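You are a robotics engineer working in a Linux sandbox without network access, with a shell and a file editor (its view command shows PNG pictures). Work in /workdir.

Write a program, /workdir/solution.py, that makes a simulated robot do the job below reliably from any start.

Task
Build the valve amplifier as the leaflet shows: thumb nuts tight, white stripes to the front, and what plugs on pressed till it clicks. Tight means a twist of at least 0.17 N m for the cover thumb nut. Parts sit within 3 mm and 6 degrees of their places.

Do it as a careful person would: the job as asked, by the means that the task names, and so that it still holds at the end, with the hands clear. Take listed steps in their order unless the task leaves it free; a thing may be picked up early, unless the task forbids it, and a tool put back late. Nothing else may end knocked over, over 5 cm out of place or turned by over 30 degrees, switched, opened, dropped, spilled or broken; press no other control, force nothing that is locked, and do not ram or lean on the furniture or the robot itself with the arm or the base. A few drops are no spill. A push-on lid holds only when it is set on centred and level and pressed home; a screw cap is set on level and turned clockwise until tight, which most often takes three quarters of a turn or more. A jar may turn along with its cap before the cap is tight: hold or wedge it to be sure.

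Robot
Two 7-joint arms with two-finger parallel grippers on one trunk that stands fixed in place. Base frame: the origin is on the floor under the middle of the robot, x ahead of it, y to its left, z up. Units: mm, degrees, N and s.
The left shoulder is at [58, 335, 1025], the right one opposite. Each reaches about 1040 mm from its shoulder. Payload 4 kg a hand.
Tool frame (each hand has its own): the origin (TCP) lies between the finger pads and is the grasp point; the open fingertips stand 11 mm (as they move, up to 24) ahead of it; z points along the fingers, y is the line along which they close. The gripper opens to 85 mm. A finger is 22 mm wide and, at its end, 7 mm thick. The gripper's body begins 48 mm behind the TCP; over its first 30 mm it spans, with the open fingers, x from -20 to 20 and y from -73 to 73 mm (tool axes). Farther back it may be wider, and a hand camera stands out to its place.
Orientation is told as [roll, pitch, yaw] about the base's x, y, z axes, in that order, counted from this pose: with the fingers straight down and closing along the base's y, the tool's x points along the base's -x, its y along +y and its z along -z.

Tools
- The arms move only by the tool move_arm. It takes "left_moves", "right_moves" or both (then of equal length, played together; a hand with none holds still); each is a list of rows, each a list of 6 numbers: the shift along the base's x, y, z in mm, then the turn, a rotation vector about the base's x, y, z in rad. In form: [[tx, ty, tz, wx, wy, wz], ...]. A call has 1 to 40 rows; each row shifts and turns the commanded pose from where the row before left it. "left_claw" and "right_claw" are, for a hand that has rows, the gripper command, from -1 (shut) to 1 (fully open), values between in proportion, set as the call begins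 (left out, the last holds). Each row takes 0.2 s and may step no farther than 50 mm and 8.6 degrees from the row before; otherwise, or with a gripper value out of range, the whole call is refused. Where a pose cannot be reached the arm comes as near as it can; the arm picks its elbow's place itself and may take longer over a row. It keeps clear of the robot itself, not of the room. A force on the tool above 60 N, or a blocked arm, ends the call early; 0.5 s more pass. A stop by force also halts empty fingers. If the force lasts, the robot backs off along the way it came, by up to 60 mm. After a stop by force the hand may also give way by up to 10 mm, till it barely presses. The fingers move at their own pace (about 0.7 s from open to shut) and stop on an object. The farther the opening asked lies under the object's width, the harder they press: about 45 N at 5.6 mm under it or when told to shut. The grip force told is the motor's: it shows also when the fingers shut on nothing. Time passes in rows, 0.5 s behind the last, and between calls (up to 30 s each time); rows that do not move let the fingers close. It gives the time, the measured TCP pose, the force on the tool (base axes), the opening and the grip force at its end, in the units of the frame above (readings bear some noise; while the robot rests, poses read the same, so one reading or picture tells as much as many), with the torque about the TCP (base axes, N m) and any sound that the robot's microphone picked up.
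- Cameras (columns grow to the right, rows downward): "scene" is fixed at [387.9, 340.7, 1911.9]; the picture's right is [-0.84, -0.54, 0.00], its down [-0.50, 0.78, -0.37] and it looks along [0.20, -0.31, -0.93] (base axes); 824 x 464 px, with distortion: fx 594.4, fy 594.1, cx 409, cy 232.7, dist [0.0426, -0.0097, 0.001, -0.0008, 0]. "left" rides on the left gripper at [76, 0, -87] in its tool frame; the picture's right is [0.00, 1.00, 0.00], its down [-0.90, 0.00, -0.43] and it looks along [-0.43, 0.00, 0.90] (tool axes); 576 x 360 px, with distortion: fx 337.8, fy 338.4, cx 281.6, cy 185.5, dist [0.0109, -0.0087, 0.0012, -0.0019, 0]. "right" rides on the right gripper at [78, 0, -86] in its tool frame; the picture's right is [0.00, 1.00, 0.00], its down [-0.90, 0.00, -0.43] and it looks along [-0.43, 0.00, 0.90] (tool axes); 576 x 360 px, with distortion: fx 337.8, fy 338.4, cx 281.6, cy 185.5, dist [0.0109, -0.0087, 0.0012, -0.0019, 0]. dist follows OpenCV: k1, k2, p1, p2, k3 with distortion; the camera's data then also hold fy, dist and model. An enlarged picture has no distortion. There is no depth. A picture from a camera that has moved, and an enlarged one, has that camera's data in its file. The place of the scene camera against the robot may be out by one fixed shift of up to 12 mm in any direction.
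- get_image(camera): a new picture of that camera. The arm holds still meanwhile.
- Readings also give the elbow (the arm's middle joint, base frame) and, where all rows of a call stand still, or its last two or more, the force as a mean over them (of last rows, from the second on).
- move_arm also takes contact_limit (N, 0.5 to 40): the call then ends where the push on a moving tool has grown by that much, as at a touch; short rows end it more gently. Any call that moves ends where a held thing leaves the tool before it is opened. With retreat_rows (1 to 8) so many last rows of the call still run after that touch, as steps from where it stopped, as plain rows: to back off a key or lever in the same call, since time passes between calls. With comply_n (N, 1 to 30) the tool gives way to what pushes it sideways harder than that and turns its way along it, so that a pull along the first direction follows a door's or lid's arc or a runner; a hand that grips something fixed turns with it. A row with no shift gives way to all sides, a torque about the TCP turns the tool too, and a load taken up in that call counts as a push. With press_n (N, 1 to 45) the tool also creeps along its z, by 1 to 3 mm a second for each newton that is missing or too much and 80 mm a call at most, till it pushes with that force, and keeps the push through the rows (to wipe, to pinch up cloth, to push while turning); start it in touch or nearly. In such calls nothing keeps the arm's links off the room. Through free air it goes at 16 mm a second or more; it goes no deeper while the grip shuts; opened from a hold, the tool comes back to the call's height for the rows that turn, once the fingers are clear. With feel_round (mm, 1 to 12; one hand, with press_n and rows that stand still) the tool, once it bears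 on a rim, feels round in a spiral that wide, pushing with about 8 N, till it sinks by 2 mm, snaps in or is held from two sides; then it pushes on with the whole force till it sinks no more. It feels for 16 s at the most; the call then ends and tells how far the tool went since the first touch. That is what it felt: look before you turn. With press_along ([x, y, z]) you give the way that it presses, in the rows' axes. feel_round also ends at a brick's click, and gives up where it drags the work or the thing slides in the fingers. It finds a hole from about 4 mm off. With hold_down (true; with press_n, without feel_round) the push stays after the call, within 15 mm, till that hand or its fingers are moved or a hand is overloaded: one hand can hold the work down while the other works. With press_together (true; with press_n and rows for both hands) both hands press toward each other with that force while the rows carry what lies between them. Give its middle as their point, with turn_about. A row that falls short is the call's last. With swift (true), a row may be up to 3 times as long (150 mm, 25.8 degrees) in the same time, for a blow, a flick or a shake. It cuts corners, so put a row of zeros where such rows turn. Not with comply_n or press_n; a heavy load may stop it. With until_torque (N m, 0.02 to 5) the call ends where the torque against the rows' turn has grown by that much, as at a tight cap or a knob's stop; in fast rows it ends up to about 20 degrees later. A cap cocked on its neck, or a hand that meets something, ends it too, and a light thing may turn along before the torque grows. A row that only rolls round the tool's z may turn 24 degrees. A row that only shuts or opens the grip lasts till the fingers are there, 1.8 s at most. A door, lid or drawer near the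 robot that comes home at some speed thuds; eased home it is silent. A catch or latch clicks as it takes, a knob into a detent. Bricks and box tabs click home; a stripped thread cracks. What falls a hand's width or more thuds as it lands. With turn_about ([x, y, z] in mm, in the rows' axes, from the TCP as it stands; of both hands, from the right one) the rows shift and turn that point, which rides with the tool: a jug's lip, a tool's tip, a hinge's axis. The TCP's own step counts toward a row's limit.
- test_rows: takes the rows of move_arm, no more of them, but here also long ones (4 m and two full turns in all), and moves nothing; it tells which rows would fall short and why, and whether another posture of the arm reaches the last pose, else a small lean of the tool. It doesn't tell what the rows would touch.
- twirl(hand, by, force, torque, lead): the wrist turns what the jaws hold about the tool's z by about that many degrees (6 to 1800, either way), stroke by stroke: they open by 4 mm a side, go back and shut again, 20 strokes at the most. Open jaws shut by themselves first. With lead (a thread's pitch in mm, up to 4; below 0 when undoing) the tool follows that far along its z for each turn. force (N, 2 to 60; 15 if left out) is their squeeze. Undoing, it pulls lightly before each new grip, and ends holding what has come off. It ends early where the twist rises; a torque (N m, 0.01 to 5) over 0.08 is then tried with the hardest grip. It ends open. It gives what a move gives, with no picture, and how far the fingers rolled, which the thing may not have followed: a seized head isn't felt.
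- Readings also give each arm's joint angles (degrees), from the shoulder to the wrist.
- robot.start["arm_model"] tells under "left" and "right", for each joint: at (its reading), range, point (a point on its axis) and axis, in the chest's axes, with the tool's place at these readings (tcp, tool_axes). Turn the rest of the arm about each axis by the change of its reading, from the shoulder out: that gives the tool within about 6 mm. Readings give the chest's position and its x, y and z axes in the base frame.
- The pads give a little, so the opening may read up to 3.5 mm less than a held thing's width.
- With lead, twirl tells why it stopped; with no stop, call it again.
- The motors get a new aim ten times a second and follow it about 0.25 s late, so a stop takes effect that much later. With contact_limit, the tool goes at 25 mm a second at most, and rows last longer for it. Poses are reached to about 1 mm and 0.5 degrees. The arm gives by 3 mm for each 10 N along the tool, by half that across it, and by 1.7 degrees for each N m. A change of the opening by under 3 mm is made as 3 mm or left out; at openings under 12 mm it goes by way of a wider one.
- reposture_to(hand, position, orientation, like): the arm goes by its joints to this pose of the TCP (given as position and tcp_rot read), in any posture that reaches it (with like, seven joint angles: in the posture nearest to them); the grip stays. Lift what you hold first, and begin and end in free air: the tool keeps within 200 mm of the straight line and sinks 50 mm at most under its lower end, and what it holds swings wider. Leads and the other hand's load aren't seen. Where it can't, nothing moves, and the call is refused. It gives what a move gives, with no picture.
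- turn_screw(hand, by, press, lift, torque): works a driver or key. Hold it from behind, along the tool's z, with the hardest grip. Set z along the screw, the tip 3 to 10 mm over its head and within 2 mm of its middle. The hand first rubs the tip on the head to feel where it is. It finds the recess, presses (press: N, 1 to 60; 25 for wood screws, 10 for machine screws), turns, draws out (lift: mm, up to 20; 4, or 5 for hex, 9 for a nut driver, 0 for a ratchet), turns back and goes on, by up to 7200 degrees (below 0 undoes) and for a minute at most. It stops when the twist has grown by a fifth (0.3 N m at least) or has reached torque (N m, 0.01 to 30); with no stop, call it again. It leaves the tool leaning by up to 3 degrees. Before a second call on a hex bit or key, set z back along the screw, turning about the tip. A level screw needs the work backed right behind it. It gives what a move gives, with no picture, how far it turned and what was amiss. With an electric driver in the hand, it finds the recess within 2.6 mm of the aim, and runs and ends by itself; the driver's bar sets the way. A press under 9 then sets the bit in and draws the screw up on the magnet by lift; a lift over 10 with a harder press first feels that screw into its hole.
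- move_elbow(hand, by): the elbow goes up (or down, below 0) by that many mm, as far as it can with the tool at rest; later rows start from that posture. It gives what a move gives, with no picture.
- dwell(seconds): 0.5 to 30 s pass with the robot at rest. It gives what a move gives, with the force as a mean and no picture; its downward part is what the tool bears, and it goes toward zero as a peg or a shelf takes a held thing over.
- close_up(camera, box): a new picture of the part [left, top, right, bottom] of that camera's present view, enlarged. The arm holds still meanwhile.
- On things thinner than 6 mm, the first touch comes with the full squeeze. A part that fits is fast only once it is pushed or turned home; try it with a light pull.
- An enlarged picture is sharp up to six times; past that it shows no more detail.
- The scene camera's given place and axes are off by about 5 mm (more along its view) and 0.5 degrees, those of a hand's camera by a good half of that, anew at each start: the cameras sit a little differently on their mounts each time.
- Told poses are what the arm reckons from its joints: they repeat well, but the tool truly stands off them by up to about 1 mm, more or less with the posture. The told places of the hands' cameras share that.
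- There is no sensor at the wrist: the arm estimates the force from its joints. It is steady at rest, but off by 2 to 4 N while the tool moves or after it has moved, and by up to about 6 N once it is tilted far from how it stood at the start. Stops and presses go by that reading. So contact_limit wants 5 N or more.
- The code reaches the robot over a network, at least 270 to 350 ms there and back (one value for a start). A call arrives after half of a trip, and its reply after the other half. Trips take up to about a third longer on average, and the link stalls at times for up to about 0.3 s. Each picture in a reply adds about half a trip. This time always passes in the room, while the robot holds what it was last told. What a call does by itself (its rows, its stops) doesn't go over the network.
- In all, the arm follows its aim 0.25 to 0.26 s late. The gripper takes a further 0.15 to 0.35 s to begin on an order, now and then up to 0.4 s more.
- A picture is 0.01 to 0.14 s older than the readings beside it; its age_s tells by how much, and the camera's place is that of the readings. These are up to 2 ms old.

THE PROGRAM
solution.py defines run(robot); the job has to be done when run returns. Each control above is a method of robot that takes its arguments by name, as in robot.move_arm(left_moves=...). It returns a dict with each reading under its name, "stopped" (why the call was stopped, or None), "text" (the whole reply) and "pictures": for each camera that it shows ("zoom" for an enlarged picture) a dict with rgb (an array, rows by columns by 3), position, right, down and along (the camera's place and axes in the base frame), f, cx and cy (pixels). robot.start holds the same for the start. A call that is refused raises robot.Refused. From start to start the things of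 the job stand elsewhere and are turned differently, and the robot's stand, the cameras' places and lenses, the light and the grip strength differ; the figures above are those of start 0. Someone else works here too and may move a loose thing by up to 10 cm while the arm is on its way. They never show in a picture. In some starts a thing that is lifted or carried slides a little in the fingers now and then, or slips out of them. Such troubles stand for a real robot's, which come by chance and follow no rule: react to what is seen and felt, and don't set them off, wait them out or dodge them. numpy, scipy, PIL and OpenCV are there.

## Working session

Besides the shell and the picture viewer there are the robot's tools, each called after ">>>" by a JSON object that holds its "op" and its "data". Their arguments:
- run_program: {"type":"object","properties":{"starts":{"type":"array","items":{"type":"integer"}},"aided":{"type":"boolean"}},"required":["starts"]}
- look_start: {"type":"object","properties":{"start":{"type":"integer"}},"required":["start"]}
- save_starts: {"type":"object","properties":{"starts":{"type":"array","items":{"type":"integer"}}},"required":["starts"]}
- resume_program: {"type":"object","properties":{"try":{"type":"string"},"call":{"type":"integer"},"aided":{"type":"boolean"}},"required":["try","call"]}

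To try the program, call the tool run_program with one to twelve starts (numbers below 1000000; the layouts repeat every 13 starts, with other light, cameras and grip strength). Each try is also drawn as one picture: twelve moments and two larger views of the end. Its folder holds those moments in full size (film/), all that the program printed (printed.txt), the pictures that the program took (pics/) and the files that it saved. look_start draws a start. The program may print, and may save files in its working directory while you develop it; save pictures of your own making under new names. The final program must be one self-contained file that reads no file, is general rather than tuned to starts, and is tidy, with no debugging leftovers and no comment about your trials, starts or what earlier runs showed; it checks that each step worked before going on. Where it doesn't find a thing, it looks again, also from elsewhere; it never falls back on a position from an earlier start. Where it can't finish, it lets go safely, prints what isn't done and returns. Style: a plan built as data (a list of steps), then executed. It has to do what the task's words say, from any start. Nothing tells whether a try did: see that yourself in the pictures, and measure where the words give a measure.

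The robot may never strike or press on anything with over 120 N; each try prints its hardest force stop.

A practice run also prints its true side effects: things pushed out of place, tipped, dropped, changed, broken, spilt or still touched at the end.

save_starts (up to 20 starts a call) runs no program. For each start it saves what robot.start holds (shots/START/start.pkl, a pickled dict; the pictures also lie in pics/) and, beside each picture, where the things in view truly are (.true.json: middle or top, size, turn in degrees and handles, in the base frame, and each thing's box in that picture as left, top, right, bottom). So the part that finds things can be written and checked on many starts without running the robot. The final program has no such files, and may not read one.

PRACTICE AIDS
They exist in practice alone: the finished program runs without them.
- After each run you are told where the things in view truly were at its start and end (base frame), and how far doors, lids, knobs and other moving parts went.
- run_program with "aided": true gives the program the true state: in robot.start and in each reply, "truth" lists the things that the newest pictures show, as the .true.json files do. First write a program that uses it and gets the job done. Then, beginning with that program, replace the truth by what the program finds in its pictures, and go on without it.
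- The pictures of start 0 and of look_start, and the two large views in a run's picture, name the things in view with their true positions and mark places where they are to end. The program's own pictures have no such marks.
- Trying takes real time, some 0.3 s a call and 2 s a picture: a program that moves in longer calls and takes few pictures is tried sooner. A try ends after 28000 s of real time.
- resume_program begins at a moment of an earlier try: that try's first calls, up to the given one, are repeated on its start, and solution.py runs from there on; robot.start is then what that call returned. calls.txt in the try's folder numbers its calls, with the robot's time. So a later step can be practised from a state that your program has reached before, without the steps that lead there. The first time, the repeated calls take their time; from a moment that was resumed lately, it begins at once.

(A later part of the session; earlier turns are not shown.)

```bash
cd /workdir; cat src/60_job.py
```

```text
# ---------------------------------------------------------------------------
# The job
# ---------------------------------------------------------------------------

# From where a hand surveys its half of the table: the point that it looks at (x, and y to its own side),
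# the camera's distance, and the tool's yaw and tilt.
SURVEY_STANCES = [(665, 230, 500, 0, 17), (688, 230, 580, 180, -21)]
FURTHER_STANCES = [(680, 20, 450, 180, -30), (690, 500, 480, 180, -21), (830, 260, 480, 180, -35), (540, 300, 450, 180, -5)]
UNKNOWN_TABLE = Terrain(np.full(MAP_SIZE, TABLE_HEIGHT + 150, np.float32))


@dataclass(eq=False)
class Load:
    """A thing in a hand."""
    hand: Hand
    thing: Thing
    grasp: np.ndarray
    width: int

    @property
    def points(self):
        return np.vstack([gripper_points(self.width), apply(inverse(self.grasp), self.thing.kind.shape.hull(6))])

    @property
    def gripped(self):
        return self.width - 5.5 < self.hand.width < self.width + 3.5


class Workplace:
    """The two hands and what they know of the table."""

    def __init__(self, robot):
        self.link = Link(robot)
        self.hands = [Hand(self.link, name) for name in ("left", "right")]
        self.scene = self.planner = self.load = None

    def terrain(self, *but):
        return self.scene.terrain(*but) if self.scene else UNKNOWN_TABLE

    def go(self, hand, T, width=None):
        """Takes an empty hand through free air."""
        points = closing_points(*sorted(int(np.clip(opening, 0, 85)) for opening in (hand.width, width or hand.width)))
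        hand.travel(T, self.terrain(), points, width)
        hand.parked = False

    def park(self, hand):
        if not hand.parked:
            self.go(hand, tool_pose((400, 500 * hand.side, 1080), 180, -10))
            hand.parked = True

    def use(self, hand):
        for other in self.hands:
            if other is not hand:
                self.park(other)

    def views_from(self, hand, stance):
        x, y, span, yaw, tilt = stance
        target = np.array([x, y * hand.side, TABLE_HEIGHT + MAT_THICKNESS])
        self.go(hand, hand.facing(tool_pose((0, 0, 0), yaw, tilt), target, span), HALF_OPEN)
        return hand.panorama()

    def look_from(self, target, towards, span, radius):
        """A picture of what is around a point, by the hand that gets to that side of it most easily."""
        terrain, options = self.terrain(), []
        for hand in self.hands:
            poses = hand.vantages(target, span, towards)
            poses = poses[(terrain.headroom(poses, gripper_points(60)) == 0) & (poses[:, 2, 2] < -0.4)]
            for T, ease in zip(poses, hand.arm.postures(poses)[1].max((0, 2))) if len(poses) else ():
                options += [(angle_between(hand.aim, T) / 60 + 3 * hand.parked + 20 / ease, hand, T)] if ease > 10 else []
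        if not options:
            return None
        _, hand, T = min(sorted(options, key=lambda option: option[0])[:5], key=lambda o: o[0] + o[1].strain(o[2]))
        self.use(hand)
        self.go(hand, T, 60)
        return hand, hand.picture(around(target, radius))

    def survey(self):
        """Calibrates the cameras, and finds the chassis, the mat and all that lies around."""
        groups = [[view for stance in SURVEY_STANCES for view in self.views_from(hand, stance)] for hand in self.hands]
        for hand, views in zip(self.hands, groups):
            hand.calibrate(views)
        chassis = find_chassis([Evidence(view) for views in groups for view in views], TABLE_HEIGHT)
        for stance, number in itertools.product(FURTHER_STANCES, (0, 1)):
            if not chassis:
                self.use(self.hands[number])
                groups[number] += self.views_from(self.hands[number], stance)
                chassis = find_chassis([Evidence(view) for views in groups for view in views], TABLE_HEIGHT)
        if not chassis:
            raise Trouble("the chassis was not found")
        for hand, views, error in zip(self.hands, groups, camera_turns(groups, chassis)):
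            hand.mount = hand.mount @ twist(np.r_[0, 0, 0, error], inverse(hand.mount)[:3, 3])
            for view in views:
                hand.locate(view)
        views = groups[0] + groups[1]
        chassis.pose = fit_edges(views, chassis, belief(6, (0.02, 0.02, 3)), reaches=(3, 2, 1.5), spacing=5).pose
        evidence = [Evidence(view) for view in views]
        self.scene = Scene(evidence, chassis)
        self.scene.search(evidence)
        self.planner = Planner(self.scene, self.hands)
        log('survey', chassis.pose[:3, 3], heading(chassis.pose[:3, 0]), [(k.name, self.scene.lacking(k)) for k in KINDS.values() if self.scene.lacking(k)])  #DEV

    def loose(self, kind):
        return [thing for thing in self.scene.things if thing.kind is kind and not thing.mounted]

    def hunt(self, kind, near=None):
        """Looks from one side after another till all things of a kind are known again."""
        views = []
        for towards in [direction(180, 8), direction(90, 28), direction(270, 28)] if near is not None else ():
            views += [view for _, view in filter(None, [self.look_from(near, towards, 330, 130)])]
            review(self.scene, views)
            if not self.scene.lacking(kind):
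                return
        hands = sorted(self.hands, key=lambda hand: hand.parked)
        for stance, hand in itertools.product(SURVEY_STANCES[::-1] + FURTHER_STANCES, hands):
            self.use(hand)
            views = views[-6:] + self.views_from(hand, stance)
            review(self.scene, views)
            if not self.scene.lacking(kind):
                return

    def study(self, thing):
        """Looks at a thing from one side after another till its stripe is found, or it proves to be otherwise."""
        for bearing in (180, 100, 260, 0) if thing.kind.plug else (0, 120, 240):
            towards = direction(bearing, 35) if thing.kind.plug else direction(bearing + 180, 20)
            if not thing.upright:
                towards = unit(1.2 * Z + thing.pose[:3, 2] * (-1 if bearing == 120 else 1))
            look = self.look_from(thing.middle, towards, 300, 60)
            if look:
                hand, view = look
                review(self.scene, [view])
                if thing not in self.scene.things or read_stripe(view, thing, self.scene.bodies(thing)):
                    return
        raise Trouble(f"the stripe of a {thing.kind.name} was not found")


class Job(Workplace):
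    def choose(self, kind, seat):
        """The next move toward getting a thing of this kind onto the seat."""
        best = NO_MOVE
        things = sorted(self.loose(kind), key=lambda thing: (not thing.upright, thing.shape is not kind.shape,
                                                            distance(thing.pose, seat.pose)))
        for thing in things:
            best = min(best, self.planner.next_move(thing, seat), key=lambda move: move.cost)
            if best.cost < 16:
                return best
        if best.cost == np.inf or best.margin < 3:
            for thing in things if best is NO_MOVE else [best.thing]:
                clearing = self.planner.clearing_move(thing)
                if clearing.cost < np.inf:
                    return clearing
        if best.cost == np.inf:
            raise Trouble(f"no {kind.name} can be gripped" if things else f"no {kind.name} was found")
        return best

    def room(self, thing, tool, width):
        return margins(tool[None], np.array([width]), self.terrain(thing))[0]

    def approach(self, kind, seat):
        """Plans a move and brings the hand over its thing, till a look from there bears the plan out."""
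        for _ in range(8):
            if not self.loose(kind):
                self.hunt(kind)
            move = self.choose(kind, seat)
            thing, hand, before = move.thing, move.hand, move.thing.pose
            log('plan', thing.kind.name, thing.middle, hand.name, round(move.cost, 1), 'margin', move.margin, 'w', move.width, 'tilts', 180 - round(lean(thing.pose @ move.grasp)), 180 - round(lean(move.goal @ move.grasp)), 'to', move.goal[:3, 3], round(lean(move.goal)), move.place is seat)  #DEV
            unread = thing.shape is not thing.kind.shape
            if unread and (move.place is seat if thing.kind.plug else not thing.upright):
                self.study(thing)
                continue
            opening = opening_for(move.width, move.margin)
            tool = thing.pose @ move.grasp
            self.use(hand)
            self.go(hand, raised(tool, max(30, self.terrain().headroom([tool], gripper_points(opening))[0])), opening)
            view = hand.picture(around(thing.middle, thing.shape.radius + 35))
            if thing not in review(self.scene, [view]):
                if thing in self.scene.things:
                    self.scene.things.remove(thing)
                if self.scene.lacking(thing.kind):
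                    self.hunt(thing.kind, thing.middle)
                continue
            if thing.kind.striped and thing.upright:
                if not read_stripe(view, thing, self.scene.bodies(thing)) and not thing.kind.plug:
                    self.study(thing)
                    continue
            if angle_between(before, thing.pose) < 8 and (thing.shape is thing.kind.shape or move.place is not seat):
                if self.room(thing, thing.pose @ move.grasp, move.width) >= min(move.margin, 5):
                    return move
        raise Trouble(f"the {kind.name} could not be made out")

    def pick(self, move):
        """Comes down around the thing, grips it and lifts it."""
        thing, hand = move.thing, move.hand
        tool = thing.pose @ move.grasp
        over = raised(tool, hand.aim[2, 3] - tool[2, 3])
        hand.move(over)
        if hand.move(tool, step=10, contact_limit=9)["stopped"] and hand.pose[2, 3] > tool[2, 3] + 2.5:
            raise Trouble(f"the fingers met something on the way down to a {thing.kind.name}")
        view = hand.picture(around(thing.middle, thing.shape.radius + 8))
        others = self.scene.bodies(thing)
        fit = fit_edges([view], thing, belief((1.5, 1.5, 0.7), (1, 1, 2)), others, (2.5, 1.5, 0.8), 1.5)
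        log('at grasp', round(fit.support, 2), fit.count, round(sighting(view, thing, others)[1], 1), motion(thing.pose, fit.pose, thing.middle) * [1, 1, 1, 57, 57, 57], 'hand off', apply(inverse(fit.pose @ move.grasp), hand.aim[:3, 3]))  #DEV
        if fit.support < 0.35 or sighting(view, thing, others)[1] < 0.3:
            raise Trouble(f"the {thing.kind.name} is no longer between the fingers")
        thing.pose = fit.pose
        if distance(hand.aim, thing.pose @ move.grasp) > 1.3:
            hand.move(pose(hand.aim[:3, :3], (thing.pose @ move.grasp)[:3, 3]), contact_limit=9)
        hand.grip(0)
        self.load = Load(hand, thing, squared(thing.kind, inverse(thing.pose) @ hand.aim), move.width)
        self.scene.things.remove(thing)
        if not self.load.gripped:
            raise Trouble(f"the fingers did not close on the {thing.kind.name}")
        if hand.move(raised(hand.aim, 22), step=11)["stopped"]:
            raise Trouble(f"the {thing.kind.name} did not come up")

    def line_up(self, place, goal, height):
        """Looks at the held thing and its place, and moves it to this height over it. Gives the goal and the way moved."""
        load, hand, thing = self.load, self.load.hand, self.load.thing
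        thing.pose = hand.aim @ inverse(load.grasp)
        view = hand.picture(np.vstack([around(thing.middle, thing.shape.radius), around(goal[:3, 3], 45)]))
        thing.pose = hand.aim @ inverse(load.grasp)
        if place.holder is self.scene.chassis:
            fit = fit_chassis([view], self.scene, [thing])
            if fit.support < 0.4:
                raise Trouble("the chassis is not where it was")
            goal = self.scene.move_chassis(fit.pose) @ goal
        elif place.holder:
            self.scene.things.append(thing)
            fit = self.scene.fit(place.holder, [view])
            self.scene.things.remove(thing)
            log('holder', round(fit.support, 2), fit.count, fit.pose[:3, 3] - place.holder.pose[:3, 3])  #DEV
            if fit.support > 0.45:
                goal, place.holder.pose = shift(fit.pose[:3, 3] - place.holder.pose[:3, 3]) @ goal, fit.pose
        fit = fit_held(view, thing, self.scene.bodies())
        if not load.gripped or fit.support < 0.3:
            raise Trouble(f"the {thing.kind.name} is not between the fingers as it was")
        thing.pose, load.grasp = fit.pose, inverse(fit.pose) @ hand.aim
        if thing.kind.striped and thing.upright and not thing.kind.plug and read_stripe(view, thing, self.scene.bodies()):
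            load.grasp = inverse(thing.pose) @ hand.aim
        tool = goal @ load.grasp
        way = max(np.linalg.norm(apply(goal, z * Z)[:2] - apply(thing.pose, z * Z)[:2]) for z in (thing.shape.low[2], 20))
        log('line up', thing.pose[:3, 3] - goal[:3, 3], round(angle_between(thing.pose, goal), 1), round(way, 2))  #DEV
        if not self.room(thing, raised(tool, place.home + 1), load.width):
            raise Trouble(f"the {thing.kind.name} sits badly between the fingers")
        level = raised(tool, max(hand.aim[2, 3] - tool[2, 3], height))
        if hand.move(level, raised(tool, height), step=10, contact_limit=9)["stopped"]:
            raise Trouble(f"the {thing.kind.name} met something on its way")
        return goal, way

    def lower(self, place, goal):
        """Lowers the held thing till it touches, and tells whether it went into its place."""
        hand, tool = self.load.hand, goal @ self.load.grasp
        hand.move(raised(tool, place.home - 4), step=2 + place.entry // 20, contact_limit=7)
        height = hand.pose[2, 3] - tool[2, 3]
        log('lowered', round(height, 1))  #DEV
        return height < place.gate or not place.holder

    def put(self, place, goal):
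        """Carries the held thing to its place and lets it in there. Gives its pose."""
        load, hand, terrain = self.load, self.load.hand, self.terrain()
        tool = goal @ load.grasp
        hand.travel(raised(tool, max(place.entry + 15, terrain.headroom([tool], load.points)[0])), terrain, load.points)
        for attempt in range(3):
            for look in range(3 if place.holder else 1):
                goal, way = self.line_up(place, goal, place.entry + 4)
                if way < 0.9 and look:
                    break
            if self.lower(place, goal):
                return goal
            if attempt:
                hand.follow([hand.aim] * 3, press_n=9, press_along=[0, 0, -1], feel_round=4)
                hand.ease_off()
                if hand.pose[2, 3] - (goal @ load.grasp)[2, 3] < place.entry - 3:
                    goal = shift(*(hand.pose - goal @ load.grasp)[:2, 3], 0) @ goal
                    if self.lower(place, goal):
                        return goal
            hand.move(raised(hand.aim, place.entry + 6 - (hand.aim - goal @ load.grasp)[2, 3]))
        raise Trouble(f"the {load.thing.kind.name} did not go into its place")

    def let_go(self, goal):
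        """Opens the fingers and draws the hand up. The thing stays at the goal."""
        load, self.load = self.load, None
        hand, thing = load.hand, load.thing
        hand.ease_off()
        opening = opening_for(load.width, max(self.room(thing, hand.aim, load.width), 2))
        hand.grip(opening)
        thing.pose = goal
        self.scene.things.append(thing)
        hand.move(raised(hand.aim, max(25, self.terrain().headroom([hand.aim], gripper_points(opening))[0])), step=25)

    def press(self):
        """Presses the held thing home, and tells whether it clicked."""
        hand = self.load.hand
        for depth, options in ((18, {"contact_limit": 40}), (19, {})):
            if not self.clicked:
                hand.move(raised(hand.aim, -depth), step=2, **options)
                hand.ease_off()
        return self.clicked

    @property
    def clicked(self):
        return any("snap" in sound or "click" in sound for sound in self.link.sounds)

    def check(self, hand, thing, seat):
        """Whether a thing sits on its seat, stripe to the front."""
        view = hand.picture(around(thing.middle, thing.shape.radius + 30))
        for bearing in (0, 35, -35, None):
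            others = self.scene.bodies(thing)
            chassis = fit_chassis([view], self.scene)
            if chassis.support > 0.4:
                self.scene.move_chassis(chassis.pose)
            fit = fit_edges([view], thing, belief(1.5, (1.5, 1.5, 3)), others, (2.5, 1.5, 0.8), 1.5)
            T = find_stripe(view, thing.kind.shape, fit.pose, others) if thing.kind.striped else fit.pose
            if T is not None:
                off = inverse(self.scene.chassis.pose @ seat) @ T
                twisted = abs(wrap(heading(off[:3, 0]), thing.kind.period)) * (thing.kind.period > 15)
                log('check', round(fit.support, 2), off[:3, 3], round(lean(off), 1), round(twisted, 1))  #DEV
                return fit.support > 0.35 and np.linalg.norm(off[:2, 3]) < 3 and lean(off) < 5 and twisted < 4.5
            if bearing is not None:
                front = heading(-self.scene.chassis.pose[:3, 1]) + bearing
                hand, view = self.look_from(apply(thing.pose, 20 * Z), direction(front, 32), 260, 65) or (hand, view)
        return False

    def recover(self):
        """Sets down what a hand still holds, gets the hands clear, and looks for what got lost."""
        load = self.load
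        for hand in self.hands:
            if not hand.parked:
                hand.aim = hand.pose
                hand.ease_off()
        if load:
            hand, thing = load.hand, load.thing
            self.link.call("dwell", seconds=1.5)
            where = hand.pose @ inverse(load.grasp)
            way = load.gripped and self.planner.way_down(hand, thing, load.grasp, load.width)
            thing.shape = thing.kind.shape.plain
            if way:
                self.let_go(self.put(*way))
                return
            if load.gripped:
                hand.move(raised(hand.aim, -150), step=5, contact_limit=7)
            self.load = None
            hand.grip(min(load.width + 16, 85))
            self.hunt(thing.kind, np.r_[where[:2, 3], self.scene.floor(where[None, :3, 3]) + 10])

    def mount(self, kind, seat):
        """Gets a thing of this kind onto its seat."""
        troubles = 0
        for _ in range(2):
            place = Place(self.scene.chassis.pose @ seat, self.scene.chassis, kind.entry, kind.gate, kind.home)
            try:
                if troubles:
                    self.recover()
                move = self.approach(kind, place)
                self.pick(move)
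                self.link.sounds.clear()
                goal = self.put(move.place, self.scene.chassis.pose @ seat @ inverse(place.pose) @ move.goal
                                if move.place is place else move.goal)
                fast = move.place is place and (self.press() if kind.clicks else True)
                self.let_go(raised(goal, move.place.home * (not fast or not kind.clicks)))
                move.thing.mounted = fast
                if fast and self.check(move.hand, move.thing, seat):
                    return
                move.thing.mounted = False
                if move.thing.kind.plug:
                    move.thing.shape = move.thing.kind.shape.plain
            except Trouble as trouble:
                print(f"  {trouble}")
                troubles += 1
        raise Trouble(f"a {kind.name} could not be put on")

    def tighten(self, seat):
        """Turns the thumb nut on this seat clockwise, stroke by stroke, till it is tight."""
        nut = min((thing for thing in self.scene.things if thing.shape is NUT and thing.mounted),
                  key=lambda thing: distance(thing.pose, self.scene.chassis.pose @ seat))
        hand, hold, first, sweep = self.planner.strokes(nut, self.scene.chassis.pose @ seat)
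        log('strokes', hand.name, 180 - round(lean(hold)), first, sweep)  #DEV

        def tool(yaw, height):
            return shift(apply(self.scene.chassis.pose @ seat, height * Z)) @ turn(Z, yaw) @ hold

        self.use(hand)
        self.go(hand, tool(first - sweep / 2, 40), HALF_OPEN)
        fit = fit_chassis([hand.picture(around(nut.middle, 70))], self.scene)
        if fit.support > 0.4:
            self.scene.move_chassis(fit.pose)
        height, turned, count = nut.kind.home, 0, int(np.ceil(sweep / 22))
        hand.move(tool(first - sweep / 2, 40))
        hand.move(tool(first - sweep / 2, height), step=10, contact_limit=9)
        yaw = first - sweep / 2
        while turned < 500:
            back = [tool(angle, height) for angle in np.linspace(yaw, first, count + 1)[1:]]
            hand.follow([hand.aim] * 3 + back, width=HALF_OPEN, swift=True)
            hand.grip(0)
            if hand.width < 18:
                raise Trouble("the thumb nut is not on its stud")
            start, loose = hand.pose, hand.reading("wrist_torque")[2]
            turning = [tool(first - angle, max(height - angle / 360, 0)) for angle in np.linspace(0, sweep, count + 1)[1:]]
            stopped = hand.follow(turning, swift=True, until_torque=0.45)["stopped"]
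            yaw = first - (heading(start[:3, 1]) - heading(hand.pose[:3, 1]) + 10) % 360 + 10
            turned, height = turned + first - yaw, max(height - (first - yaw) / 360, 0)
            log('stroke', round(turned), round(first - yaw), loose, hand.reading("wrist_torque"), hand.reading("force"), hand.width, stopped)  #DEV
            if stopped:
                for _ in range(3):
                    hand.follow([turn(Z, -4, nut.middle) @ hand.aim] * 3)
                    log('probe', hand.reading("wrist_torque"), hand.width)  #DEV
                    yaw -= 4
                    if hand.reading("wrist_torque")[2] - loose > 0.4:
                        hand.grip(HALF_OPEN)
                        hand.aim = hand.pose
                        hand.move(raised(hand.aim, 40))
                        nut.pose = self.scene.chassis.pose @ seat
                        return
        raise Trouble("a thumb nut did not get tight")

    def finish(self):
        for hand in self.hands:
            self.park(hand)


@dataclass
class Step:
    name: str
    action: object
    arguments: tuple = ()


def make_plan():
    """The steps of the leaflet, in its order."""
    plan = [Step("find the chassis and the parts", Job.survey)]
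    for kind in KINDS.values():
        for number, seat in enumerate(kind.seats, 1):
            plan.append(Step(f"put on {kind.name} {number}", Job.mount, (kind, seat)))
            if kind.shape is NUT:
                plan.append(Step(f"tighten {kind.name} {number}", Job.tighten, (seat,)))
    return plan


def run(robot):
    job, plan = Job(robot), make_plan()
    plan = begin(job, plan)  #DEV
    try:
        while plan:
            plan[0].action(job, *plan[0].arguments)
            print("done:", plan.pop(0).name)
            checkpoint(job, plan)  #DEV
    except Trouble as trouble:
        print(f"stopped, because {trouble}. Not done: {', '.join(step.name for step in plan)}")
    job.finish()
```

```bash
cd /workdir; cat src/10_geom.py src/30_parts.py src/54_look.py
```

```text
import functools
import heapq
import itertools
from dataclasses import dataclass, replace

import cv2
import numpy as np
from scipy import ndimage
from scipy.spatial.transform import Rotation

# ---------------------------------------------------------------------------
# Poses: 4 x 4 matrices, in mm and degrees
# ---------------------------------------------------------------------------

X, Y, Z = np.eye(3)


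def unit(v):
    v = np.asarray(v, float)
    return v / np.maximum(np.linalg.norm(v, axis=-1, keepdims=True), 1e-12)


def pose(rotation=None, position=(0, 0, 0)):
    T = np.eye(4)
    if rotation is not None:
        T[:3, :3] = rotation
    T[:3, 3] = position
    return T


def shift(*offset):
    return pose(None, offset[0] if len(offset) == 1 else offset)


def raised(T, height):
    return shift(height * Z) @ T


def turn(axis, degrees, about=(0, 0, 0)):
    R = cv2.Rodrigues(unit(axis) * np.radians(degrees))[0]
    return pose(R, about - R @ about)


def twist(step, about):
    """The motion of a shift step[:3] and a rotation vector step[3:] about a point."""
    R = cv2.Rodrigues(np.asarray(step[3:], float))[0]
    return pose(R, about - R @ about + step[:3])


def inverse(T):
    return pose(T[:3, :3].T, -T[:3, :3].T @ T[:3, 3])


def apply(T, points):
    return np.asarray(points, float) @ T[:3, :3].T + T[:3, 3]


def carried(poses, points):
    """These points of a frame, at each of its poses."""
    poses = np.asarray(poses, np.float32)
    return points.astype(np.float32) @ poses[:, :3, :3].swapaxes(1, 2) + poses[:, None, :3, 3]


def rotvec(R):
    return Rotation.from_matrix(R).as_rotvec()


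def motion(A, B, about):
    """The shift of a point and the rotation vector that take pose A to pose B."""
    moved = B @ inverse(A)
    return np.r_[apply(moved, about) - about, rotvec(moved[:3, :3])]


def angle_between(A, B):
    return np.degrees(np.linalg.norm(rotvec(A[:3, :3] @ B[:3, :3].T)))


def distance(A, B):
    return np.linalg.norm(A[:3, 3] - B[:3, 3])


def wrap(degrees, period=360):
    return (degrees + period / 2) % period - period / 2


def heading(v):
    return np.degrees(np.arctan2(v[1], v[0]))


def direction(bearing, slant):
    """The unit vector that leans from the upright by the slant, toward this bearing."""
    return (turn(Z, bearing) @ turn(Y, slant))[:3, 2]


def lean(T):
    """How far the z axis of a pose is off the upright."""
    return np.degrees(np.arccos(np.clip(T[2, 2], -1, 1)))


# ---------------------------------------------------------------------------
# The kit. Each part has its origin in the face that it sits on, z up and its stripe toward -y.
# The chassis has its origin in the middle of its plate, and its front toward -y.
# ---------------------------------------------------------------------------

TABLE_HEIGHT = 750.0  # about; the chassis tells it more closely
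PLATE_HEIGHT = 50.0
MAT_THICKNESS = 11.0
SOCKET_HEIGHT = 12.0
RING_HEIGHT = 15.0
STUD_TOP = 61.0

FILTER_SOCKETS = [(-52, 62), (52, 62)]
RECTIFIER_SOCKETS = [(0, -12)]
POWER_SOCKETS = [(-122, -12), (-61, -12), (61, -12), (122, -12)]
DRIVER_SOCKETS = [(-122, -74), (122, -74)]
SOCKETS = FILTER_SOCKETS + RECTIFIER_SOCKETS + POWER_SOCKETS + DRIVER_SOCKETS
STUDS = [(-118, 62), (118, 62)]
FUSE_HOLDER = (0, 62)
SHAFTS = [(-58, -72), (0, -72), (58, -72)]

CHASSIS = Shape(
    lathes=[(c, (16.5, 0, "china side", 16.5, 12, "china", 10.3, 12, "groove", 0, 12)) for c in SOCKETS]
    + [(FUSE_HOLDER, (8.6, 0, "black", 8.6, 22.5, "iron", 4.7, 22.5, "hole", 0, 22.5))]
    + [(c, (3, 43.5, "steel", 3, 60, "steel", 2, STUD_TOP, "steel", 0, STUD_TOP)) for c in STUDS]
    + [(c, (5.7, 0, "steel", 5.7, 2, "steel", 2.9, 2, "steel", 2.9, 15.5, "steel", 2, 16.5, "steel", 0, 16.5))
       for c in SHAFTS],
    boxes=[((-149.7, -104.7, -PLATE_HEIGHT), (149.7, 104.7, 0), "wall", "plate"),
           ((149.7, -106, -PLATE_HEIGHT), (162, 106, 0.3), "cheek", "cheek"),
           ((-162, -106, -PLATE_HEIGHT), (-149.7, 106, 0.3), "cheek", "cheek")]
    + [((x - 22.5, y - 22.5, 0), (x + 22.5, y + 22.5, 43.5), "iron", "iron") for x, y in STUDS],
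    marks=[((x - 1, y - 15.7, 12), (x + 1, y - 11.7, 12.05), "mark") for x, y in SOCKETS])


def octal_base(paint):
    return 0, -12, paint, 4, -12, paint, 4, -9.5, "pins", 9.5, -9.5, "pins", 9.5, 0, paint, 15.3, 0, paint, 15.3, 20


def valve(paint, radius, height):
    dome = [(radius, height - 13), (0.84 * radius, height - 6.5), (0.5 * radius, height - 2), (0.1 * radius, height)]
    profile = (*octal_base(paint), "glass", min(radius, 14), 20, "glass", radius, 30, "glass",
               *dome[0], "mirror", *dome[1], "mirror", *dome[2], "mirror", *dome[3], "mirror", 0, height)
    return Shape([((0, 0), profile)], marks=[((-2, -15.4, 1), (2, -15.3, 19.5), "stripe")])


RECTIFIER, POWER_VALVE, DRIVER = valve("black", 18, 91), valve("brown", 14, 77), valve("red", 13, 57)
CAPACITOR = Shape([((0, 0), (*octal_base("black"), "blue", 14.9, 20.2, "blue", 14.9, 57,
                             "blue", 13.3, 59, "blue", 11.5, 59, "lid", 0, 59))],
                  marks=[((-2, -15.4, 1), (2, -15.3, 55), "stripe")])
COVER = Shape([((0, 0), (4.5, 49.05, "hole", 0, 49.05))], [((-28.1, -28.1, 0), (28.1, 28.1, 49), "green", "green top")])
NUT = Shape([((0, 0), (0, 0, "hole", 3, 0, "brass", 7, 0, "brass side", 7, 5, "brass", 12.4, 5, "brass side",
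                       12.4, 14, "brass", 3, 14, "hole", 0, 14))])
FUSE = Shape([((0, 0), (0, -20, "steel", 3.2, -20, "steel", 3.2, 0, "orange", 9, 0, "orange", 9, 13,
                        "orange", 8, 14, "orange", 0, 14))])
KNOB = Shape([((0, 0), (0, 0, "hole", 4, 0, "black", 13, 0, "black", 13, 17.8, "black", 12, 18.8, "gloss", 0, 18.8))],
             marks=[((-1.1, -13.1, 1.2), (1.1, -13, 17.8), "stripe"), ((-1.1, -12, 18.8), (1.1, -1.5, 18.85), "stripe")])
RING = Shape([((0, 0), (18, 0, "wood", 18, RING_HEIGHT, "wood top", 11, RING_HEIGHT, "bore", 11, 0, "mat", 0, 0))])
FUSE_STAND = Shape([((0, 0), (11.8, 0, "wood", 11.8, 21, "wood top", 4.5, 21, "hole", 0, 21))])


@dataclass(eq=False)
class Kind:
    """A kind of thing: its shape, how it comes to rest, and how it goes onto the chassis."""
    name: str
    shape: Shape
    count: int
    radius: float = 0.0  # of the drum on which it lies on its side
    seats: tuple = ()  # its poses on the chassis
    entry: float = 0.0  # how high over its seat it stands if it misses
    gate: float = 0.0  # once it is lower than this, it has gone in
    home: float = 0.0  # how high over its seat it then comes to rest, till it is made fast
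    period: int = 15  # the least turn after which it looks the same, as far as the planner cares
    plug: bool = False  # stands upright only in a ring
    clicks: bool = True

    @property
    def striped(self):
        return bool(self.shape.marks)

    @property
    def least_gain(self):
        return 1.5 * self.shape.radius ** 2

    def standing(self, yaw=0.0):
        return turn(Z, yaw) @ shift(0, 0, RING_HEIGHT if self.plug else FUSE_STAND.high[2] * (self.shape is FUSE))

    def lying(self, yaw):
        return shift(0, 0, self.radius) @ turn(Z, yaw) @ turn(Y, 90) @ shift(-self.shape.middle[2] * Z)

    def rests(self):
        """Its poses on level ground, with its middle over the origin."""
        if self.shape is COVER:
            return [self.standing(yaw) for yaw in range(0, 90, 15)]
        on_its_head = [shift(self.shape.high[2] * Z) @ turn(Y, 180)] * (self.shape is FUSE)
        return [self.standing(), *on_its_head, *(self.lying(yaw) for yaw in range(0, 360, 15) if self.radius)]


def seats(places, height):
    return tuple(shift(x, y, height) for x, y in places)


def plug_kind(name, shape, radius, sockets):
    return Kind(name, shape, len(sockets), radius, seats(sockets, SOCKET_HEIGHT), 12, 6.5, 2.5, period=360, plug=True)


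KINDS = {kind.name: kind for kind in (
    Kind("cover", COVER, 2, 28.1, seats(STUDS, 0), entry=44, gate=3, period=90, clicks=False),
    Kind("thumb nut", NUT, 2, 12.2, seats(STUDS, 49), entry=12, gate=9, home=6, clicks=False),
    Kind("fuse carrier", FUSE, 1, 9, seats([FUSE_HOLDER], 22.5), entry=20, gate=16, home=2.5),
    plug_kind("capacitor", CAPACITOR, 15.1, FILTER_SOCKETS),
    plug_kind("rectifier", RECTIFIER, 17.5, RECTIFIER_SOCKETS),
    plug_kind("power valve", POWER_VALVE, 15, POWER_SOCKETS),
    plug_kind("driver valve", DRIVER, 15, DRIVER_SOCKETS),
    Kind("knob", KNOB, 3, 13, seats(SHAFTS, 3), entry=13.5, gate=9, home=1.7, period=360),
    Kind("ring", RING, 9), Kind("fuse stand", FUSE_STAND, 1))}


def fingertip(width):
    """How far the fingertips stand ahead of the TCP at this opening."""
    return np.sqrt(57.15 ** 2 - (width / 2 - 5.7) ** 2) - 32.6


def pad_edges(width):
    """The light edges of the finger pads, as the hand's camera sees them, against the dark of the fingers."""
    half, tip = width / 2, fingertip(width)
    return Shape(boxes=[((10, -200, -200), (10.7, 200, 200), "rubber", "rubber")],
                 marks=[((10.7, y, tip - 38), (10.75, y + 5.1, tip - 4.1), "pad") for y in (half + 1.7, -half - 6.8)])


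@functools.lru_cache(maxsize=None)
def gripper(width):
    """The hand and its wrist in the tool frame, at an opening in whole mm."""
    half, tip, shut = width / 2, fingertip(width), 1 - width / 85
    knuckle = np.array([half + 7, tip - 45])
    corner = np.array([half + 25, tip - 51])
    links = [((12.7, -77.6), knuckle, 19.5, 5), (knuckle, corner, 13.5, 2),
             (corner, (62 - 4 * shut, 26 * shut - 90), 13.5, 4), ((62 - 4 * shut, 26 * shut - 90), (40, -85), 8, 2)]
    side = [((-11, half, tip - 38), (11, half + 7, tip)), ((-7.5, half + 7, tip - 45), (7.5, half + 13, tip - 6))]
    for start, end, depth, count in links:
        side += [((-depth, y - 6, z - 6), (depth, y + 6, z + 6)) for y, z in np.linspace(start, end, count + 1)]
    boxes = side + [((low[0], -high[1], low[2]), (high[0], -low[1], high[2])) for low, high in side]
    boxes += [((-15, -20, -62), (15, 20, -49)), ((-15, -33, -74), (15, 33, -62)), ((-20, -43, -100), (20, 43, -74)),
              ((-53, -17, -121), (-28, 17, -83)), ((67, -13, -116), (99, 13, -83)), ((38, -6, -126), (70, 6, -103)),
              ((30, -49, -170), (79, 49, -136))]
    barrel = (0, -370, "finger", 62, -370, "finger", 62, -255, "finger", 38, -255, "finger", 38, -98, "finger", 0, -98)
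    return Shape([((0, 0), barrel)], [(low, high, "finger", "finger") for low, high in boxes])


@functools.lru_cache(maxsize=None)
def gripper_points(width):
    """Points on the hand, closest together at its fingertips."""
    zones = ((5, -20, 50), (11, -125, -20), (24, -400, -125))
    hulls = [(gripper(width).hull(spacing), low, high) for spacing, low, high in zones]
    return np.vstack([points[(low < points[:, 2]) & (points[:, 2] <= high)] for points, low, high in hulls])


# ---------------------------------------------------------------------------
# Looking closely at things that are known
# ---------------------------------------------------------------------------

def around(point, radius):
    return point + radius * np.vstack([np.eye(3), -np.eye(3)])


def in_sight(view, points, bodies):
    """Which of these points the view holds, with none of the bodies in front of them."""
    nearest = trace([*bodies, *view.hands], view.eye, unit(points - view.eye))[0]
    return view.shows(view.project(points)) & (nearest > np.linalg.norm(points - view.eye, axis=1) - 1.5)


def sighting(view, body, others):
    """The share of a body's near side that shows, and how much more its colours are its own than the ground's."""
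    points, normals, materials, areas = body.shape.skin(max(2.5, body.shape.radius / 9))
    points, normals = apply(body.pose, points), normals @ body.pose[:3, :3].T
    weight = areas * np.maximum(np.sum(unit(view.eye - points) * normals, 1), 0)
    shown = weight * in_sight(view, points, [body, *others])
    odds = likelihoods(view.sample(view.project(points)))
    ground = odds[[MATERIAL[name] for name in ("mat", "table", "plate")]].max(0)
    gains = np.clip(odds[materials, np.arange(len(points))] - ground, -3.5, 5)
    return shown.sum() / weight.sum(), shown @ gains / max(shown.sum(), 1e-6)


def find_stripe(view, shape, T, others):
    """The pose, turned about its axis till the stripe lies where the view shows it; None if it shows none."""
    low, high = map(np.array, shape.marks[-1][:2])
    on_top = high[2] - low[2] < 1
    line = np.linspace(low, high, 12)[1:-1] * [0, 1, 1]
    yaws = np.arange(0, 360, 1.5)
    poses = np.array([T @ turn(Z, yaw) for yaw in yaws])
    points = carried(poses, line).astype(float)
    to_eye = unit(view.eye - points[:, 0])
    across, facing, along = np.einsum("ki,kij->jk", to_eye, poses[:, :3, :3] * [1, -1, 1])
    square_on = along > 0.4 if on_top else facing > np.maximum(0.2, 0.5 * np.abs(across))
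    shown = square_on[:, None] & in_sight(view, points.reshape(-1, 3), [Body(shape, T), *others]).reshape(len(yaws), -1)
    lanes = [view.sample(view.project(carried(poses, line + x * X))).min(-1)
             for x in (-high[0] - 1.1, -high[0] / 2, high[0] / 2, high[0] + 1.1)]
    contrast = np.minimum(lanes[1], lanes[2]) - np.maximum(lanes[0], lanes[3])
    scores = np.sum(contrast * shown, 1) / np.maximum(shown.sum(1), 5)
    log('stripe', round(scores.max()), shown[scores.argmax()].sum(), np.sort(scores[np.abs(wrap(yaws - yaws[scores.argmax()])) > 20])[-1].round())  #DEV
    if scores.max() < 30:
        return None
    offsets = wrap(yaws - yaws[scores.argmax()])
    weights = np.maximum(scores - scores.max() / 2, 0) * (np.abs(offsets) < 12)
    T = poses[scores.argmax()] @ turn(Z, weights @ offsets / weights.sum())
    return fit_edges([view], Body(shape, T), belief(0.3, (0.3, 0.3, 2), T[:3, :3]), others, (0.8, 0.5), 1.0).pose


def read_stripe(view, thing, others):
    """Turns a thing to its stripe if the view shows that. A knob shows by it which of its ends is the top."""
    flipped = thing.pose @ turn(X, 180, thing.shape.middle)
    for T in [thing.pose] + [flipped] * (not thing.kind.plug):
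        T = find_stripe(view, thing.kind.shape, T, others)
        if T is not None:
            thing.pose, thing.shape = T, thing.kind.shape
            return True
    return False


def review(scene, views):
    """Refits the loose things that these views show, and seeks those that aren't where they were."""
    confirmed, doubted = [], {}
    for thing in [thing for thing in scene.things if not thing.mounted]:
        others = scene.bodies(thing)
        showing = [view for view in views if view.holds(thing) and sighting(view, thing, others)[0] > 0.4]
        if showing:
            fit = scene.fit(thing, showing, 7.5)
            likeness = max(sighting(view, Body(thing.shape, fit.pose), others)[1] for view in showing)
            log('review', thing.kind.name, round(lean(fit.pose)), thing.middle, apply(fit.pose, thing.shape.middle) - thing.middle, round(fit.support, 2), fit.count, round(likeness, 1))  #DEV
            if fit.support > (0.45 if thing.kind.plug or not thing.kind.seats else 0.62) and likeness > 0.5:
                thing.pose = fit.pose
                confirmed.append(thing)
            elif thing.kind.seats:
                doubted[thing] = max(sighting(view, thing, others)[1] for view in showing)
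    scene.things = [thing for thing in scene.things if thing not in doubted]
    if any(scene.lacking(kind) for kind in KINDS.values() if kind.seats):
        known = len(scene.things)
        scene.search([Evidence(view) for view in views])
        confirmed += scene.things[known:]
        log('searched', [(t.kind.name, t.middle.round(), round(lean(t.pose))) for t in scene.things[known:]])  #DEV
    for thing, likeness in doubted.items():
        if likeness > 1 and scene.lacking(thing.kind) > 0 and not scene.clashes(thing):
            scene.things.append(thing)
    return confirmed


def squared(kind, grasp):
    """The grasp once the fingers have closed, which centres the thing and lays its sides flat on the pads."""
    T = inverse(grasp)
    jaws = T[1, :3]
    flat = np.eye(3)[np.abs(jaws).argmax()] * np.sign(jaws[np.abs(jaws).argmax()]) if kind.shape is COVER else jaws * [1, 1, 0]
    pivot = apply(T, kind.shape.middle)
    T = twist(np.r_[0, -pivot[1], 0, swing(T[:3, :3] @ unit(flat), Y)], pivot) @ T
    return inverse(T)


def fit_held(view, thing, others):
    """The fit of a thing between the fingers. It may have slid along the pads, or turned between them."""
    tool = view.hands[0].pose
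    axes = np.c_[np.cross(tool[:3, 1], thing.pose[:3, 2]), tool[:3, 1], thing.pose[:3, 2]]
    still = fit_edges([view], thing, belief(0.7, (0.7, 1.2, 1.5), axes), others, (1.5, 1, 0.6), 1.5)
    pads = apply(tool, 12 * Z)
    motions = [slide @ turn(tool[:3, 1], angle, pads) for slide in lattice((9, 0, 13.5), 1.5, axes) for angle in range(-16, 17, 4)]
    T = slide_to_edges([view], thing, motions, others)
    slid = fit_edges([view], Body(thing.shape, T), belief((2, 0.7, 2), (0.7, 4, 3), axes), others, (2, 1, 0.6), 1.5)
    log('held', *[x for f in (still, slid) for x in (round(f.support, 2), f.count, motion(thing.pose, f.pose, thing.middle).reshape(2, 3) @ axes * [[1], [57.3]])])  #DEV
    return slid if slid.count > 1.12 * still.count + 3 else still


def fit_chassis(views, scene, extra=()):
    """The fit of the chassis close to where it is thought to be."""
    others = [body for body in scene.bodies() if body is not scene.chassis] + list(extra)
    fit = fit_edges(views, scene.chassis, belief((3, 3, 1.2), (0.25, 0.25, 1)), others, (3, 2, 1, 0.6), 3.0)
    log('chassis', round(fit.support, 2), fit.count, motion(scene.chassis.pose, fit.pose, scene.chassis.middle) * [1, 1, 1, 57, 57, 57])  #DEV
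    return fit
```

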